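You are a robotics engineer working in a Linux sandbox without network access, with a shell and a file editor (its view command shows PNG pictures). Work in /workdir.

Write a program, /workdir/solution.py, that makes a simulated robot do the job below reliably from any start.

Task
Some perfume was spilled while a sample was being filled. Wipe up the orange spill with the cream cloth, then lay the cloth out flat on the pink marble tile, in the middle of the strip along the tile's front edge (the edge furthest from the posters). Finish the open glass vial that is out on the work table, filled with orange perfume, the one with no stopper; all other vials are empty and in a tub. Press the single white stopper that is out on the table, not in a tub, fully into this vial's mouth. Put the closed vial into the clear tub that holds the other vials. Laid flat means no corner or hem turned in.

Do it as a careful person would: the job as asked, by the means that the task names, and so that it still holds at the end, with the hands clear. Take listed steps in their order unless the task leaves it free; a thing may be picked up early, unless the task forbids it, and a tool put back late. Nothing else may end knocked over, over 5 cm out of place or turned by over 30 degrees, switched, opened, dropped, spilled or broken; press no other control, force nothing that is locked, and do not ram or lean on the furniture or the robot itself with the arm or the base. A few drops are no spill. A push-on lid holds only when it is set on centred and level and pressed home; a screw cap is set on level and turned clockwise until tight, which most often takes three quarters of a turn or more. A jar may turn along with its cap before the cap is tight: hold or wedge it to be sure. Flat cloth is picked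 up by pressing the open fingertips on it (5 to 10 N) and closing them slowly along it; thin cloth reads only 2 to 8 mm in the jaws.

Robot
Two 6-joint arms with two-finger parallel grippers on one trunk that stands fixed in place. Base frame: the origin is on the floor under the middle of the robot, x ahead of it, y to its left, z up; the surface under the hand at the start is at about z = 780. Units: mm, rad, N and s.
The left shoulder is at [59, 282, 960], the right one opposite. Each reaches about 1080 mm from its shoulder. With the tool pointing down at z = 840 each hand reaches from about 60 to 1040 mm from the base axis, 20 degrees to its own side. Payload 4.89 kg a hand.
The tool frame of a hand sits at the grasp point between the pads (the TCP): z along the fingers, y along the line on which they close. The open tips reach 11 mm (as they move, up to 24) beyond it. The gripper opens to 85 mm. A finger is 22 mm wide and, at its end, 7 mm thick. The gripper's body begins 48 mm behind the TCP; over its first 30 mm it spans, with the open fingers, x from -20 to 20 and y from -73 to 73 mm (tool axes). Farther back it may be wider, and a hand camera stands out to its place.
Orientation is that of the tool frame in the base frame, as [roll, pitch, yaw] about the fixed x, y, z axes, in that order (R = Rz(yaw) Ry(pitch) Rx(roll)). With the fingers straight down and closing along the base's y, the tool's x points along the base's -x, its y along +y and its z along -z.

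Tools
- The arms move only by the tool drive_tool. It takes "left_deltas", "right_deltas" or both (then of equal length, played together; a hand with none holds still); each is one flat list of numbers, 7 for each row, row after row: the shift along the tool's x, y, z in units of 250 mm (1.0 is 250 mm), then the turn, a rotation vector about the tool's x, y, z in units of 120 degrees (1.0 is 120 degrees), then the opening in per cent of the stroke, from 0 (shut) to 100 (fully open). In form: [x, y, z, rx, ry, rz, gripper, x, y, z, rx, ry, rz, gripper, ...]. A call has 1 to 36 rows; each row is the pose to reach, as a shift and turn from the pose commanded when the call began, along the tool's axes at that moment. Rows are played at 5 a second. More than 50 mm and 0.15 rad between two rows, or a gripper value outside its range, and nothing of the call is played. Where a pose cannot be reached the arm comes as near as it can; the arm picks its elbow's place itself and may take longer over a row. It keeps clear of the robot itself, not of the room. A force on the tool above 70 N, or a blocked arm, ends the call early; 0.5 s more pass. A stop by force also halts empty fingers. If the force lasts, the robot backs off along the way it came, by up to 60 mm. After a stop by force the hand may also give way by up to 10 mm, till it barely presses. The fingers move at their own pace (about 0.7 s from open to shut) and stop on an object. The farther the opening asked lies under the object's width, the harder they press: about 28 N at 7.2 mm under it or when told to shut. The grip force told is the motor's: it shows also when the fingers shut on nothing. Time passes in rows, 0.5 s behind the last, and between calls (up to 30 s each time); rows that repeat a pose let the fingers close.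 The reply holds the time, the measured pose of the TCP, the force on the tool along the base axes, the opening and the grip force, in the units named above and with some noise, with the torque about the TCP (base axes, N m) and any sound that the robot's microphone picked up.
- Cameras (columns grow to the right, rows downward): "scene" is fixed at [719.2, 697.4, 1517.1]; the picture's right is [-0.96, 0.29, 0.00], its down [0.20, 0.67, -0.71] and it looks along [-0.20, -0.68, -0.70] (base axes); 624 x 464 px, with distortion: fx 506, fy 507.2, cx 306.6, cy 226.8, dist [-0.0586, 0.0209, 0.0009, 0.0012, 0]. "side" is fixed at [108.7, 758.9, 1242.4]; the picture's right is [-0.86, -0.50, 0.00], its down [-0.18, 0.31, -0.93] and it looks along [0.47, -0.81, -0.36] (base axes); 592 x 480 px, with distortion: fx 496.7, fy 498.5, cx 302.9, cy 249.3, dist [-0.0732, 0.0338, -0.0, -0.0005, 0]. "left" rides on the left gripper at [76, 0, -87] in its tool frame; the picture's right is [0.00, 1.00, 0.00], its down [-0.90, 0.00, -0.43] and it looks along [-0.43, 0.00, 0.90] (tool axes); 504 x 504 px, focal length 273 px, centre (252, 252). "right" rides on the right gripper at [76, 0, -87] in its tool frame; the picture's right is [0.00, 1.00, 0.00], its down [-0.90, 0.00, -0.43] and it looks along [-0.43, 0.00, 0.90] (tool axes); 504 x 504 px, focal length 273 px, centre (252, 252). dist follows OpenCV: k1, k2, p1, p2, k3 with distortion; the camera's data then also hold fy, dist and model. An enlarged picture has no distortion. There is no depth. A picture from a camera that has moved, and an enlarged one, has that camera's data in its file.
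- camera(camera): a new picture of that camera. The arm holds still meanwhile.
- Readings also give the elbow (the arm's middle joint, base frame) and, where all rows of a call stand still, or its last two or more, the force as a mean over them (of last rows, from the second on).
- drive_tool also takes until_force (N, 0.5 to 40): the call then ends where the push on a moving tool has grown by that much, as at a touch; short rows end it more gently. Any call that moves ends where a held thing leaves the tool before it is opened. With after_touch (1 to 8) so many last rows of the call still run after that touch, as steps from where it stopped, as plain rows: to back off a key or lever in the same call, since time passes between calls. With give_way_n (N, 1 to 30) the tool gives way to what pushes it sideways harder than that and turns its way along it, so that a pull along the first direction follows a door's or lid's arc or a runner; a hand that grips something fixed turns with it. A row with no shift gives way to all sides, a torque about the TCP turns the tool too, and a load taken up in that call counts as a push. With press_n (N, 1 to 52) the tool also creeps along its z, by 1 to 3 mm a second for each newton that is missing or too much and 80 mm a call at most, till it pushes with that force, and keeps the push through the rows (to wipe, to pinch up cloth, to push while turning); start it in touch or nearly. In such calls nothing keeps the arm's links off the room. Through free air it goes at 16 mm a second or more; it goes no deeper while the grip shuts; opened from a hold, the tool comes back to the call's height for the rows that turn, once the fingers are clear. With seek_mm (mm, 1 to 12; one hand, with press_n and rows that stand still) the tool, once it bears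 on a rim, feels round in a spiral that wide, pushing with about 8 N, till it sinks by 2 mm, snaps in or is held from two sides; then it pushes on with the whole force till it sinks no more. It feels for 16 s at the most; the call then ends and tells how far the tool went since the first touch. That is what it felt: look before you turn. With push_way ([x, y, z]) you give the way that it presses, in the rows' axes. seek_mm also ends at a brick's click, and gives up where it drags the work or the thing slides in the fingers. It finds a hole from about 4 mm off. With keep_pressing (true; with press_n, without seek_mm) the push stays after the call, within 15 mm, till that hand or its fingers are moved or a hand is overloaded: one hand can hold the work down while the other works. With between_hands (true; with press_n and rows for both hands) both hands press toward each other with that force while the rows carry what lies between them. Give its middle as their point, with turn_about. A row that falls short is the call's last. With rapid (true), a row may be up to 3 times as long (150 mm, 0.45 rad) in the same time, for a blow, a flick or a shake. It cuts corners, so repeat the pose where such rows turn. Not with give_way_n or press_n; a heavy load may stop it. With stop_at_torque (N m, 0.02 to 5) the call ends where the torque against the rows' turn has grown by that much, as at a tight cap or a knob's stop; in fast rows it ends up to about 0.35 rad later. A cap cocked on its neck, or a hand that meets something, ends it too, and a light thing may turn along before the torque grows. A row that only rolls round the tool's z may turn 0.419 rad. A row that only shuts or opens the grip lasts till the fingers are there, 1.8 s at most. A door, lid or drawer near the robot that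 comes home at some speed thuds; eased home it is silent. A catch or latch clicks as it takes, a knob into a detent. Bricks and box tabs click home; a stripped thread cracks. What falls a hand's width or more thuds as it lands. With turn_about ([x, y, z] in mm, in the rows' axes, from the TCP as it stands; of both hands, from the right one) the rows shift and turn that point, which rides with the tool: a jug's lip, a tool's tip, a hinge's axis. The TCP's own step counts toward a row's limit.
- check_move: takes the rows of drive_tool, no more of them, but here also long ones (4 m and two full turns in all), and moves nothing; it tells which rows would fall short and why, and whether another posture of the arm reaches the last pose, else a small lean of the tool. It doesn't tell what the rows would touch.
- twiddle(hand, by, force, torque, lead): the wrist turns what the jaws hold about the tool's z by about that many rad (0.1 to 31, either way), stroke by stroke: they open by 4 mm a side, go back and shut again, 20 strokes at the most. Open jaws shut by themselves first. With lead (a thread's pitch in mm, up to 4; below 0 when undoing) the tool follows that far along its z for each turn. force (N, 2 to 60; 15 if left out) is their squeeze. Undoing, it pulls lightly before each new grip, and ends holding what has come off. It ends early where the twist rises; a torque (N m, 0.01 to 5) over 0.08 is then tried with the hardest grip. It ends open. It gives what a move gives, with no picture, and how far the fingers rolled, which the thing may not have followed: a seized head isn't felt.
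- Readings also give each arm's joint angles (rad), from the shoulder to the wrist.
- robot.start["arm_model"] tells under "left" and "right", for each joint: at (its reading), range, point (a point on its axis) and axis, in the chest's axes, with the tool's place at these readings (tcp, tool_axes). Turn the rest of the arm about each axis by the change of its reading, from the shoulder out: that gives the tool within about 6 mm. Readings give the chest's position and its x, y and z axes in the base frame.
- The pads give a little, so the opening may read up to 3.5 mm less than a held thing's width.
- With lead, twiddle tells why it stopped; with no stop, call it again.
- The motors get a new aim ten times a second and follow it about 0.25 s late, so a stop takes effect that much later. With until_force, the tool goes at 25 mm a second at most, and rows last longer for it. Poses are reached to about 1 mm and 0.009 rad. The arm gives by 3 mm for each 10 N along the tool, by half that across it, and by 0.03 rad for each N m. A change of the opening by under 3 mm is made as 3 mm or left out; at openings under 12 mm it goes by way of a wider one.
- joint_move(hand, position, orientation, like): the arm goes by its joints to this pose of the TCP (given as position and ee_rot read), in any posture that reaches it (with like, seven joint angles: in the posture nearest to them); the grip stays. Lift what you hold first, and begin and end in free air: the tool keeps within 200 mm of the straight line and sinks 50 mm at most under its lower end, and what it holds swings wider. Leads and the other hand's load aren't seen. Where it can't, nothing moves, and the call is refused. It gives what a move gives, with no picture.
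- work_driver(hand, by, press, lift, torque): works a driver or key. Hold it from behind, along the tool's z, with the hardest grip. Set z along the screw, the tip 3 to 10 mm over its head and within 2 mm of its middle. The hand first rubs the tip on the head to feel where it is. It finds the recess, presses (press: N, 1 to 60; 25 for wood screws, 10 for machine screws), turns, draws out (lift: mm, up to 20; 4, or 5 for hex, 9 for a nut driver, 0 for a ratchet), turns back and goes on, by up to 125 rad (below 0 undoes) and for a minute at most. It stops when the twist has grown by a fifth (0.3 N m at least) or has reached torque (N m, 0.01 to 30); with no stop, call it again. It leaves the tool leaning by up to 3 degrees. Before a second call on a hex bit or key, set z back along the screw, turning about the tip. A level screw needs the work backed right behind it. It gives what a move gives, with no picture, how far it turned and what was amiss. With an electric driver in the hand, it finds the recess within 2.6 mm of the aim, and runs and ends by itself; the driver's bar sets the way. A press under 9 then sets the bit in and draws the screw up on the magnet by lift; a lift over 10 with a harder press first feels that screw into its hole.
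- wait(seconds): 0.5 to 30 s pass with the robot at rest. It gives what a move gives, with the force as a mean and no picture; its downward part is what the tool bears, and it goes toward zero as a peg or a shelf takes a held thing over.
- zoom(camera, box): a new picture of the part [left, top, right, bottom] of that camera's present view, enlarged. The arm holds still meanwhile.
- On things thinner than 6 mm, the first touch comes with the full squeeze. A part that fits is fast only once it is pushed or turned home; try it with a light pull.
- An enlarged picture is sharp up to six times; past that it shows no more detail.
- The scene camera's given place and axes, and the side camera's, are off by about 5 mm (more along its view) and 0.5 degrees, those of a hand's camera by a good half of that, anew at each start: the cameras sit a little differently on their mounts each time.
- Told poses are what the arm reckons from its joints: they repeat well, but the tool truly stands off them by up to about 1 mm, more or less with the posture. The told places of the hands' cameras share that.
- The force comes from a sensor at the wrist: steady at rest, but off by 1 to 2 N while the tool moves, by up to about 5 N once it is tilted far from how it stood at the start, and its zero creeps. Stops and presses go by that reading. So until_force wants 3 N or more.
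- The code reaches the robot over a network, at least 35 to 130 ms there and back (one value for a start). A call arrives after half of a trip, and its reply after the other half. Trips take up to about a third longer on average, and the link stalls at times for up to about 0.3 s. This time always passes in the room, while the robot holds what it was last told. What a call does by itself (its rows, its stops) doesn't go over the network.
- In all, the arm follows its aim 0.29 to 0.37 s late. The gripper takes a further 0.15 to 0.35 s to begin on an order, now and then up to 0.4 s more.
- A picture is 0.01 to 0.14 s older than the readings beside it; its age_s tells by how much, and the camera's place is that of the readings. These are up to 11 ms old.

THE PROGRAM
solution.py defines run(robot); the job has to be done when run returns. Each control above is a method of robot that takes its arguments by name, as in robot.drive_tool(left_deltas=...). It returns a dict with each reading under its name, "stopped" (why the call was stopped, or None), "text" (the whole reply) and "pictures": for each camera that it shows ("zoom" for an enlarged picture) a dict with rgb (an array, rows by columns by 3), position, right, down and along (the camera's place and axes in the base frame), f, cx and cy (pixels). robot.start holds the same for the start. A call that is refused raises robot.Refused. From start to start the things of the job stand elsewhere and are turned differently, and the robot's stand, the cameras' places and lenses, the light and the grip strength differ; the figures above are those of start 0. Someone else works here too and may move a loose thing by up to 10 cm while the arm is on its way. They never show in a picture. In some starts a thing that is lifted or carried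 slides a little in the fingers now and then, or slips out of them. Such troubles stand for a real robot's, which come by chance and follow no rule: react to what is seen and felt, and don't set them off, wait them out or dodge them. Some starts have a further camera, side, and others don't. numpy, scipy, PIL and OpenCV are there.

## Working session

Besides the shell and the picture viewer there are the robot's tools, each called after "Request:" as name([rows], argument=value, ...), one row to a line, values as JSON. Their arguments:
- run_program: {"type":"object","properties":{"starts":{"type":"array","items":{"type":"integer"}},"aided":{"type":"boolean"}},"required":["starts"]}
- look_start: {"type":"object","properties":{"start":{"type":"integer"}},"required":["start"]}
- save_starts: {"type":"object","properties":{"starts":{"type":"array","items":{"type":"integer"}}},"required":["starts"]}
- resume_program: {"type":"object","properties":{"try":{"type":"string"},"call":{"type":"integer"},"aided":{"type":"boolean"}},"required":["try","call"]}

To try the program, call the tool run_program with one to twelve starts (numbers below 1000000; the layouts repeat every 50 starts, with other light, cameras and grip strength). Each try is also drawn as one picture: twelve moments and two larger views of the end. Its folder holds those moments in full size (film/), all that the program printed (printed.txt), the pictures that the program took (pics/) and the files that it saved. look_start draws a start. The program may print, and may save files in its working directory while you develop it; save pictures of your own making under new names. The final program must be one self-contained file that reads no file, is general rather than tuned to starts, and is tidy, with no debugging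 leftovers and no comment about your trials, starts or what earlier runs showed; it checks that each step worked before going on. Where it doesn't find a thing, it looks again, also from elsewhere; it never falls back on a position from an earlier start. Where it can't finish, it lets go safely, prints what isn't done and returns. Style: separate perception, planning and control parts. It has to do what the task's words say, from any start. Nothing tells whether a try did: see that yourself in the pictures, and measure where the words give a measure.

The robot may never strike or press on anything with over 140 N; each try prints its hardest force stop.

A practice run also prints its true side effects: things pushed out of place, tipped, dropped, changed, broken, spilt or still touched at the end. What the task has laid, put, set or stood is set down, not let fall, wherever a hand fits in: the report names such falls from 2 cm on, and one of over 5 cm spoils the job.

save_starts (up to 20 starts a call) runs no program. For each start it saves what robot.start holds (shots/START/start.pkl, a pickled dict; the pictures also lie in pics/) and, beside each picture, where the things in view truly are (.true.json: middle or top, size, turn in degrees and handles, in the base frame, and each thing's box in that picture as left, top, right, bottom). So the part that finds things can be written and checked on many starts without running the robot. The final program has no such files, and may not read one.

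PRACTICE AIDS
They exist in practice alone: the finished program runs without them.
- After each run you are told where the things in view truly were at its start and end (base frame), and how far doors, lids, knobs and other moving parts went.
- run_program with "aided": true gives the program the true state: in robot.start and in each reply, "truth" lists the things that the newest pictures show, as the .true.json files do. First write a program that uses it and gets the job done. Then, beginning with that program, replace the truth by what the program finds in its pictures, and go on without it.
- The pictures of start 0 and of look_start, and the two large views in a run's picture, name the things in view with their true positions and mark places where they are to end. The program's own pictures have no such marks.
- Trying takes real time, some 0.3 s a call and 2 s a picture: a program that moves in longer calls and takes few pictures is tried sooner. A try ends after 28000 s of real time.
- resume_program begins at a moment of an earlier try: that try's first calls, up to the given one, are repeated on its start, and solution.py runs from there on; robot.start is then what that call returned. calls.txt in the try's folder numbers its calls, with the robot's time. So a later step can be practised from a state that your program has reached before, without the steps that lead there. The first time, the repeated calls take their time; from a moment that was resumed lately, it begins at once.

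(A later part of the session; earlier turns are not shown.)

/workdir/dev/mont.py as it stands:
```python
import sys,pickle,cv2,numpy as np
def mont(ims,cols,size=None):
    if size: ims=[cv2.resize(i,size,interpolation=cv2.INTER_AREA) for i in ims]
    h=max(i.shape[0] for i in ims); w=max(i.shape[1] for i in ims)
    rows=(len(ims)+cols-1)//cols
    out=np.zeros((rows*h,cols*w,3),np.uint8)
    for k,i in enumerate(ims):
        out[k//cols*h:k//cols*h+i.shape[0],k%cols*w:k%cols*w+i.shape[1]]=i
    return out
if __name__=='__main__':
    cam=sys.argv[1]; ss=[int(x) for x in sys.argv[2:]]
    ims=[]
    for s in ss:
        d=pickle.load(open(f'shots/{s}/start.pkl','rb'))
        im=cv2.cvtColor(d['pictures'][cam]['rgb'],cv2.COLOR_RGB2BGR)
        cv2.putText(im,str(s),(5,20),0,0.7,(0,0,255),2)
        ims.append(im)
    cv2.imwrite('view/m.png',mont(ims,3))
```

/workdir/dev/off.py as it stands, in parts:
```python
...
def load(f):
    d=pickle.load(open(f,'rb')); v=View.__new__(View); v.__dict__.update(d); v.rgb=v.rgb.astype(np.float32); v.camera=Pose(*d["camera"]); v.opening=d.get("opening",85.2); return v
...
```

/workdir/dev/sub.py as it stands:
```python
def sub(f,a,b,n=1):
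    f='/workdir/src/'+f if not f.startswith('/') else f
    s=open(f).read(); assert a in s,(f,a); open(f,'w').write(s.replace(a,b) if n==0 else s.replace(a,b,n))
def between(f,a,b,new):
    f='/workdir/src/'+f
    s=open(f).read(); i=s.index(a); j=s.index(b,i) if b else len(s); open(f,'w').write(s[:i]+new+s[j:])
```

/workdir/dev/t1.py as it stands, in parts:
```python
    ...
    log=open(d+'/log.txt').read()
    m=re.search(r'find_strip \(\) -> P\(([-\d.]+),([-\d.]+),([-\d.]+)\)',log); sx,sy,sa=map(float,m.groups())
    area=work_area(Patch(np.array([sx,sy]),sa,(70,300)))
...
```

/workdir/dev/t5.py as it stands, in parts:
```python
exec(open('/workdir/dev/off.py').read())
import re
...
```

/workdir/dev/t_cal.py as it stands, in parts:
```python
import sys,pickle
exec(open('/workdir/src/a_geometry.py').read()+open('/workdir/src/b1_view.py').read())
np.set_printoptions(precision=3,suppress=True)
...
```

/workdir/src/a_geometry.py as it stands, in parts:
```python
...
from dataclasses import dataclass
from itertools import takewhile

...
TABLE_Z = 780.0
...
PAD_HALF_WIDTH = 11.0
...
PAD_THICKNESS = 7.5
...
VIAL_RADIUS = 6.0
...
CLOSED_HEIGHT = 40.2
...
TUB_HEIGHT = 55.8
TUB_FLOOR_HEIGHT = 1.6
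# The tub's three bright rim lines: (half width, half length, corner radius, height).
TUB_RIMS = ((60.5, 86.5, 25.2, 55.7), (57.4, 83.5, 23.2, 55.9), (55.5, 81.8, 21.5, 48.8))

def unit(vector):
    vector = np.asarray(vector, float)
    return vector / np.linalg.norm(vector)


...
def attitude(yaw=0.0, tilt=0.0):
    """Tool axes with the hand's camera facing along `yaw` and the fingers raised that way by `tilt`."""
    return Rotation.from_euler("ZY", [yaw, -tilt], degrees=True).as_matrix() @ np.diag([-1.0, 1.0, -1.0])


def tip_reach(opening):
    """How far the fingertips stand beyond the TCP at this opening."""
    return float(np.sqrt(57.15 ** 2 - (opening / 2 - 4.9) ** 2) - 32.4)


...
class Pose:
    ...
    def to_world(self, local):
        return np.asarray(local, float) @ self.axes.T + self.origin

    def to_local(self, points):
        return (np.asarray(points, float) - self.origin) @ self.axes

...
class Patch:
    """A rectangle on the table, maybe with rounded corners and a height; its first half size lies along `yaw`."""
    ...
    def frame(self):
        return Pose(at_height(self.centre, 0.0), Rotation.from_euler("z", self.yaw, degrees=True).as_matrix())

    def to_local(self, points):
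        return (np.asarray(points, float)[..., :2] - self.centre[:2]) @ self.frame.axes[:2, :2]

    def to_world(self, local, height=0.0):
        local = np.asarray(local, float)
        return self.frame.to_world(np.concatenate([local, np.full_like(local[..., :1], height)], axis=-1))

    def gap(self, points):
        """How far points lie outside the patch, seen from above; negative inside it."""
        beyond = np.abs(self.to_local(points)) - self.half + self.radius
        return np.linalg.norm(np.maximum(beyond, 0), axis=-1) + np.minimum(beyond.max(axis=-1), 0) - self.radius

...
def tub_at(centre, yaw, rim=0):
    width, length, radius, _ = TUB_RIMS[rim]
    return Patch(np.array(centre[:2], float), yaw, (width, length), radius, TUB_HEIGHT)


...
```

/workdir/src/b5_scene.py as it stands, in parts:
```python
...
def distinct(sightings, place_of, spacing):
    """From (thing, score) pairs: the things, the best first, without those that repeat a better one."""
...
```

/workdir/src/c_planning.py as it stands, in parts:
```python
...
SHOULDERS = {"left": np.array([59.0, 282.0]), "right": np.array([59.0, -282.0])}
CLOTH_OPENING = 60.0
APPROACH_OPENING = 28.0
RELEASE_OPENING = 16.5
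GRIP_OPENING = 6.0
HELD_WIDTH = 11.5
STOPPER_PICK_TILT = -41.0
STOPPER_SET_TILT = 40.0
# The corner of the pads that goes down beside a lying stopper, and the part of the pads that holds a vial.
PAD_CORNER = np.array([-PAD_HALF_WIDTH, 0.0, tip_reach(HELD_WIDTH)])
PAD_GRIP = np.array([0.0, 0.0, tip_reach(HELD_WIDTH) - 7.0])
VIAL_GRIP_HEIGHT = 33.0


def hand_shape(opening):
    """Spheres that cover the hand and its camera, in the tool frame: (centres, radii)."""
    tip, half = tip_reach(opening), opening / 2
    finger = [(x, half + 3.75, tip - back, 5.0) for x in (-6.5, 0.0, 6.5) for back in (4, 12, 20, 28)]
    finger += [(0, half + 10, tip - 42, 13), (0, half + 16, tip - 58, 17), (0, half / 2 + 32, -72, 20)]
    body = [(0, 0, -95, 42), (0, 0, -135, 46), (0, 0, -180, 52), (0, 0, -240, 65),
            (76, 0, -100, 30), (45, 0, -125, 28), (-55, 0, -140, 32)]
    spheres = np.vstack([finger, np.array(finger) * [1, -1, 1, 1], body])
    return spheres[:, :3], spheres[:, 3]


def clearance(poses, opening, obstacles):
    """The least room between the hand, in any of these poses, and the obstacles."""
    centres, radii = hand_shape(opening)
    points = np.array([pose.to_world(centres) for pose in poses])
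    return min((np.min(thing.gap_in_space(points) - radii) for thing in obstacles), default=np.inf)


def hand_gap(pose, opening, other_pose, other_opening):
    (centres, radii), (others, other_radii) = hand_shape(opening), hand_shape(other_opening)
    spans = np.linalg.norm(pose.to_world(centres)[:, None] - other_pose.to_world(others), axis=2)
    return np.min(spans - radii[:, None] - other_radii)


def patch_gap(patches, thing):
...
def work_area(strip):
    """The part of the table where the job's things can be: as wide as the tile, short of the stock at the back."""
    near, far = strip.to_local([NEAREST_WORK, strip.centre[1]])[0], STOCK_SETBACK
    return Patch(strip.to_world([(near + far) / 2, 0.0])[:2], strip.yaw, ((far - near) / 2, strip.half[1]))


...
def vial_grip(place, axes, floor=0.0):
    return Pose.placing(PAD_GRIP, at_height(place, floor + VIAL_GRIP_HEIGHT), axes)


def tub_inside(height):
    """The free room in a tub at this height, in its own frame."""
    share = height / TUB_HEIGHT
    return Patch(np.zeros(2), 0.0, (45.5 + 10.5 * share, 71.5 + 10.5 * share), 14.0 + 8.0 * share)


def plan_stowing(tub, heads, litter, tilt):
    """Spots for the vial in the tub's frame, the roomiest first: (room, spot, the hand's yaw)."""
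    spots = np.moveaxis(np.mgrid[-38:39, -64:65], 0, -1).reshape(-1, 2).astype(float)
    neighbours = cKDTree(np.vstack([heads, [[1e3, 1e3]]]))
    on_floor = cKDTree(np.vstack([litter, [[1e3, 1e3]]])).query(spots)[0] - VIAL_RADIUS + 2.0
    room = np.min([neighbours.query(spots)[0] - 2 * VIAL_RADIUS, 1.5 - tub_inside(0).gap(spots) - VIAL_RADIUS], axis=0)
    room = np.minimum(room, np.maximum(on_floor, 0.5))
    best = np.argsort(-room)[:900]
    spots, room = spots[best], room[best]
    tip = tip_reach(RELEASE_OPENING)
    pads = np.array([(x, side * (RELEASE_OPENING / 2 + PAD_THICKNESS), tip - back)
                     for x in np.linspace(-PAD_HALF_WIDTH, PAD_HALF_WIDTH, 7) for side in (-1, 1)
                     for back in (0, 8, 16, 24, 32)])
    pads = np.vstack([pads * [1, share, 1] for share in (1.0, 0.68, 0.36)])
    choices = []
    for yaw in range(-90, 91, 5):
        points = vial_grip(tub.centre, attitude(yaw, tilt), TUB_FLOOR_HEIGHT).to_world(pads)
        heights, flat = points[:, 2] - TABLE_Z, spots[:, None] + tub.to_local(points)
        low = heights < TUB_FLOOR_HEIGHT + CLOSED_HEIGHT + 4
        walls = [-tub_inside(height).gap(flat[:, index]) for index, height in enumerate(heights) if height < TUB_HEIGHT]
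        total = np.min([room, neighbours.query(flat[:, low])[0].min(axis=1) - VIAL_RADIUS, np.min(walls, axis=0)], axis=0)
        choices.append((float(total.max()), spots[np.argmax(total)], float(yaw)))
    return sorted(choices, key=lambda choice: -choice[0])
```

```bash
cd /workdir
python3 - <<'E'
exec(open('dev/sub.py').read())
f='c_planning.py'
between(f,'CLOTH_OPENING =','def clearance','''CLOTH_OPENING = 60.0
APPROACH_OPENING = 28.0
RELEASE_OPENING = 15.5
HELD_WIDTH = 11.5
STOPPER_PICK_TILT = -41.0
STOPPER_SET_TILT = 40.0
# The corner of the pads that goes down beside a lying stopper, and the part of the pads that holds a vial.
PAD_CORNER = np.array([-PAD_HALF_WIDTH, 0.0, tip_reach(HELD_WIDTH)])
PAD_GRIP = np.array([0.0, 0.0, tip_reach(HELD_WIDTH) - 7.0])
SHUT_TIPS = np.array([0.0, 0.0, tip_reach(0.0)])
VIAL_GRIP_HEIGHT = 34.5


def hand_shape(opening):
    """Spheres that cover the hand and its camera, in the tool frame: (centres, radii)."""
    tip, half = tip_reach(opening), opening / 2
    finger = [(x, half + 3.75, tip - back, 5.0) for x in (-6.5, 0.0, 6.5) for back in (4, 12, 20, 28)]
    finger += [(x, half + 8.5, tip - back, 5.0) for x in (-3.0, 3.0) for back in (10, 18, 26, 34)]
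    finger += [(0, half + 10, tip - 44, 14), (0, half + 26, tip - 47, 12), (0, half + 12, tip - 60, 19),
               (0, half / 2 + 38, tip - 66, 17), (0, half / 2 + 32, -72, 22)]
    body = [(0, 0, -95, 42), (0, 0, -135, 46), (0, 0, -180, 52), (0, 0, -240, 65),
            (76, 0, -100, 30), (45, 0, -125, 28), (-55, 0, -140, 32)]
    spheres = np.vstack([finger, np.array(finger) * [1, -1, 1, 1], body])
    return spheres[:, :3], spheres[:, 3]


def finger_skin(opening):
    """Points on the outside of the fingers (pads, their carriers and the links behind them), in the tool frame."""
    pads = [(x, out, back) for x in np.linspace(-PAD_HALF_WIDTH, PAD_HALF_WIDTH, 7)
            for out in (0.0, PAD_THICKNESS / 2, PAD_THICKNESS) for back in range(0, 38, 6)]
    carriers = [(x, out, back) for x in (-7.5, -2.5, 2.5, 7.5) for out, back in ((11, 5), *product([13.3], range(9, 38, 4)))]
    links = list(product((-13, 0, 13), range(0, 37, 6), (38, 46)))
    skin = np.array(pads + carriers + links) * [1, 1, -1] + [0, opening / 2, tip_reach(opening)]
    return np.vstack([skin, skin * [1, -1, 1]])


''')
between(f,'def tub_inside',None,'''def tub_inside(height):
    """The free room in a tub at this height, in its own frame."""
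    share = height / TUB_HEIGHT
    return Patch(np.zeros(2), 0.0, (45.5 + TUB_FLARE * share, 71.5 + TUB_FLARE * share), 14.0 + 8.0 * share)


def plan_stowing(tub, heads, litter, area):
    """Ways to stand the vial among the others, the roomiest first: (its place, the hand's yaw, its tilt).

    Only places above the table are taken, as the tub may overhang its edge.
    """
    grid = np.moveaxis(np.mgrid[-140:140:0.5, -140:140:0.5], 0, -1)
    to_heads = cKDTree(np.vstack([heads, [[1e3, 1e3]]])).query(grid)[0] - VIAL_RADIUS
    to_walls = -tub_inside(TUB_HEIGHT).gap(grid)

    def read(chart, points):
        return chart[tuple(np.moveaxis(np.round((points + 140) * 2).astype(int), -1, 0))]

    spots = np.moveaxis(np.mgrid[-38:39, -64:65], 0, -1).reshape(-1, 2)
    to_litter = cKDTree(np.vstack([litter, [[1e3, 1e3]]])).query(spots)[0]
    room = np.min([read(to_heads, spots) - 2.0, np.maximum(to_litter, 5.0), -tub_inside(0).gap(spots)], axis=0)
    room = room - VIAL_RADIUS + np.minimum(-5 - area.gap(tub.to_world(spots)), 0)
    spots, room = spots[room > -1], room[room > -1]
    choices = []
    for tilt, yaw in product((0, 8, 16, 24), range(-90, 91, 5)):
        points = vial_grip(tub.centre, attitude(yaw, tilt), TUB_FLOOR_HEIGHT).to_world(finger_skin(RELEASE_OPENING - 1))
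        heights, flat = points[:, 2] - TABLE_Z, tub.to_local(points)
        low, inside = heights < TUB_FLOOR_HEIGHT + CLOSED_HEIGHT + 1.5, heights < TUB_HEIGHT + 4
        flare = TUB_FLARE * np.maximum(1 - heights[inside] / TUB_HEIGHT, 0)
        total = np.min([room, read(to_heads, spots[:, None] + flat[low]).min(axis=1),
                        (read(to_walls, spots[:, None] + flat[inside]) - flare).min(axis=1) - 2], axis=0)
        good = [(spots[index], total[index]) for index in np.flatnonzero(total > -1.5)]
        choices += [(total[np.all(spots == spot, axis=1)][0] - tilt / 24, tub.to_world(spot)[:2], yaw, tilt)
                    for spot in distinct(good, lambda spot: spot, 15)]
    return [choice[1:] + choice[:1] for choice in sorted(choices, key=lambda choice: -choice[0])]


''')
sub('a_geometry.py','TUB_FLOOR_HEIGHT = 1.6\n','TUB_FLOOR_HEIGHT = 1.6\nTUB_FLARE = 10.5\n')
sub('a_geometry.py','import takewhile','import product, takewhile')
E
cat > dev/t6.py <<'E'
exec(open('/workdir/dev/off.py').read())
import re
from multiprocessing import Pool
def one(f):
    d=pickle.load(open(f,'rb')); tub=tub_at(*d['tub']); log=open(f.replace('tub.pkl','log.txt')).read()
    m=re.search(r'find_strip \(\) -> P\(([-\d.]+),([-\d.]+),([-\d.]+)\)',log); sx,sy,sa=map(float,m.groups())
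    area=work_area(Patch(np.array([sx,sy]),sa,(70,300))); t=time.time()
    C=plan_stowing(tub,d['heads'],d['litter'],area); t=time.time()-t
    near=[c for c in C if c[2]==0 and (c[0]-tub.centre)@unit(tub.centre-SHOULDERS['left'])<-10]
    sh=lambda c:f'{tub.to_local(c[0]).round()} y{c[1]} t{c[2]} {c[3]:.1f}'
    return f'{f[5:-8]} n{len(C)} {t:.1f}s '+sh(C[0])+' | near '+(sh(near[0]) if near else '-')
for r in Pool(6).map(one,sorted(glob.glob('runs/01[567]_*/tub.pkl'))[1::2]): print(r)
E
python3 dev/t6.py
```

```text
015_start5 n461 8.8s [ 21. -52.] y80 t0 2.8 | near [-25.  54.] y-25 t0 1.1
016_start10 n411 8.5s [-22.  52.] y-55 t0 2.8 | near [ 24. -54.] y20 t0 0.7
016_start12 n464 9.3s [ 21. -52.] y80 t0 2.9 | near [-24.  54.] y-25 t0 1.0
016_start14 n441 8.8s [-21.  52.] y55 t0 2.8 | near [-21.  52.] y55 t0 2.8
016_start16 n456 8.6s [-20.  52.] y-35 t0 2.8 | near [-20.  52.] y-35 t0 2.8
016_start4 n427 9.1s [-21.  52.] y35 t0 3.2 | near [-21.  52.] y35 t0 3.2
016_start7 n439 8.5s [-21.  52.] y60 t0 3.0 | near [-21.  52.] y60 t0 3.0
017_start17 n456 8.7s [ 20. -53.] y-45 t0 2.7 | near [ 20. -53.] y-45 t0 2.7
017_start19 n459 8.5s [ 21. -53.] y35 t0 2.7 | near [-24.  54.] y-70 t0 1.1
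017_start2022 n460 8.4s [ 22. -53.] y0 t0 2.7 | near [-23.  54.] y75 t0 0.9
017_start4024 n446 8.0s [ 21. -52.] y-60 t0 2.7 | near [ 29. -25.] y25 t0 1.2
017_start66026 n422 8.0s [-21.  53.] y-20 t0 2.7 | near [-21.  53.] y-20 t0 2.7
017_start888028 n431 2.8s [-22.  52.] y80 t0 2.9 | near [-22.  52.] y80 t0 2.9
```

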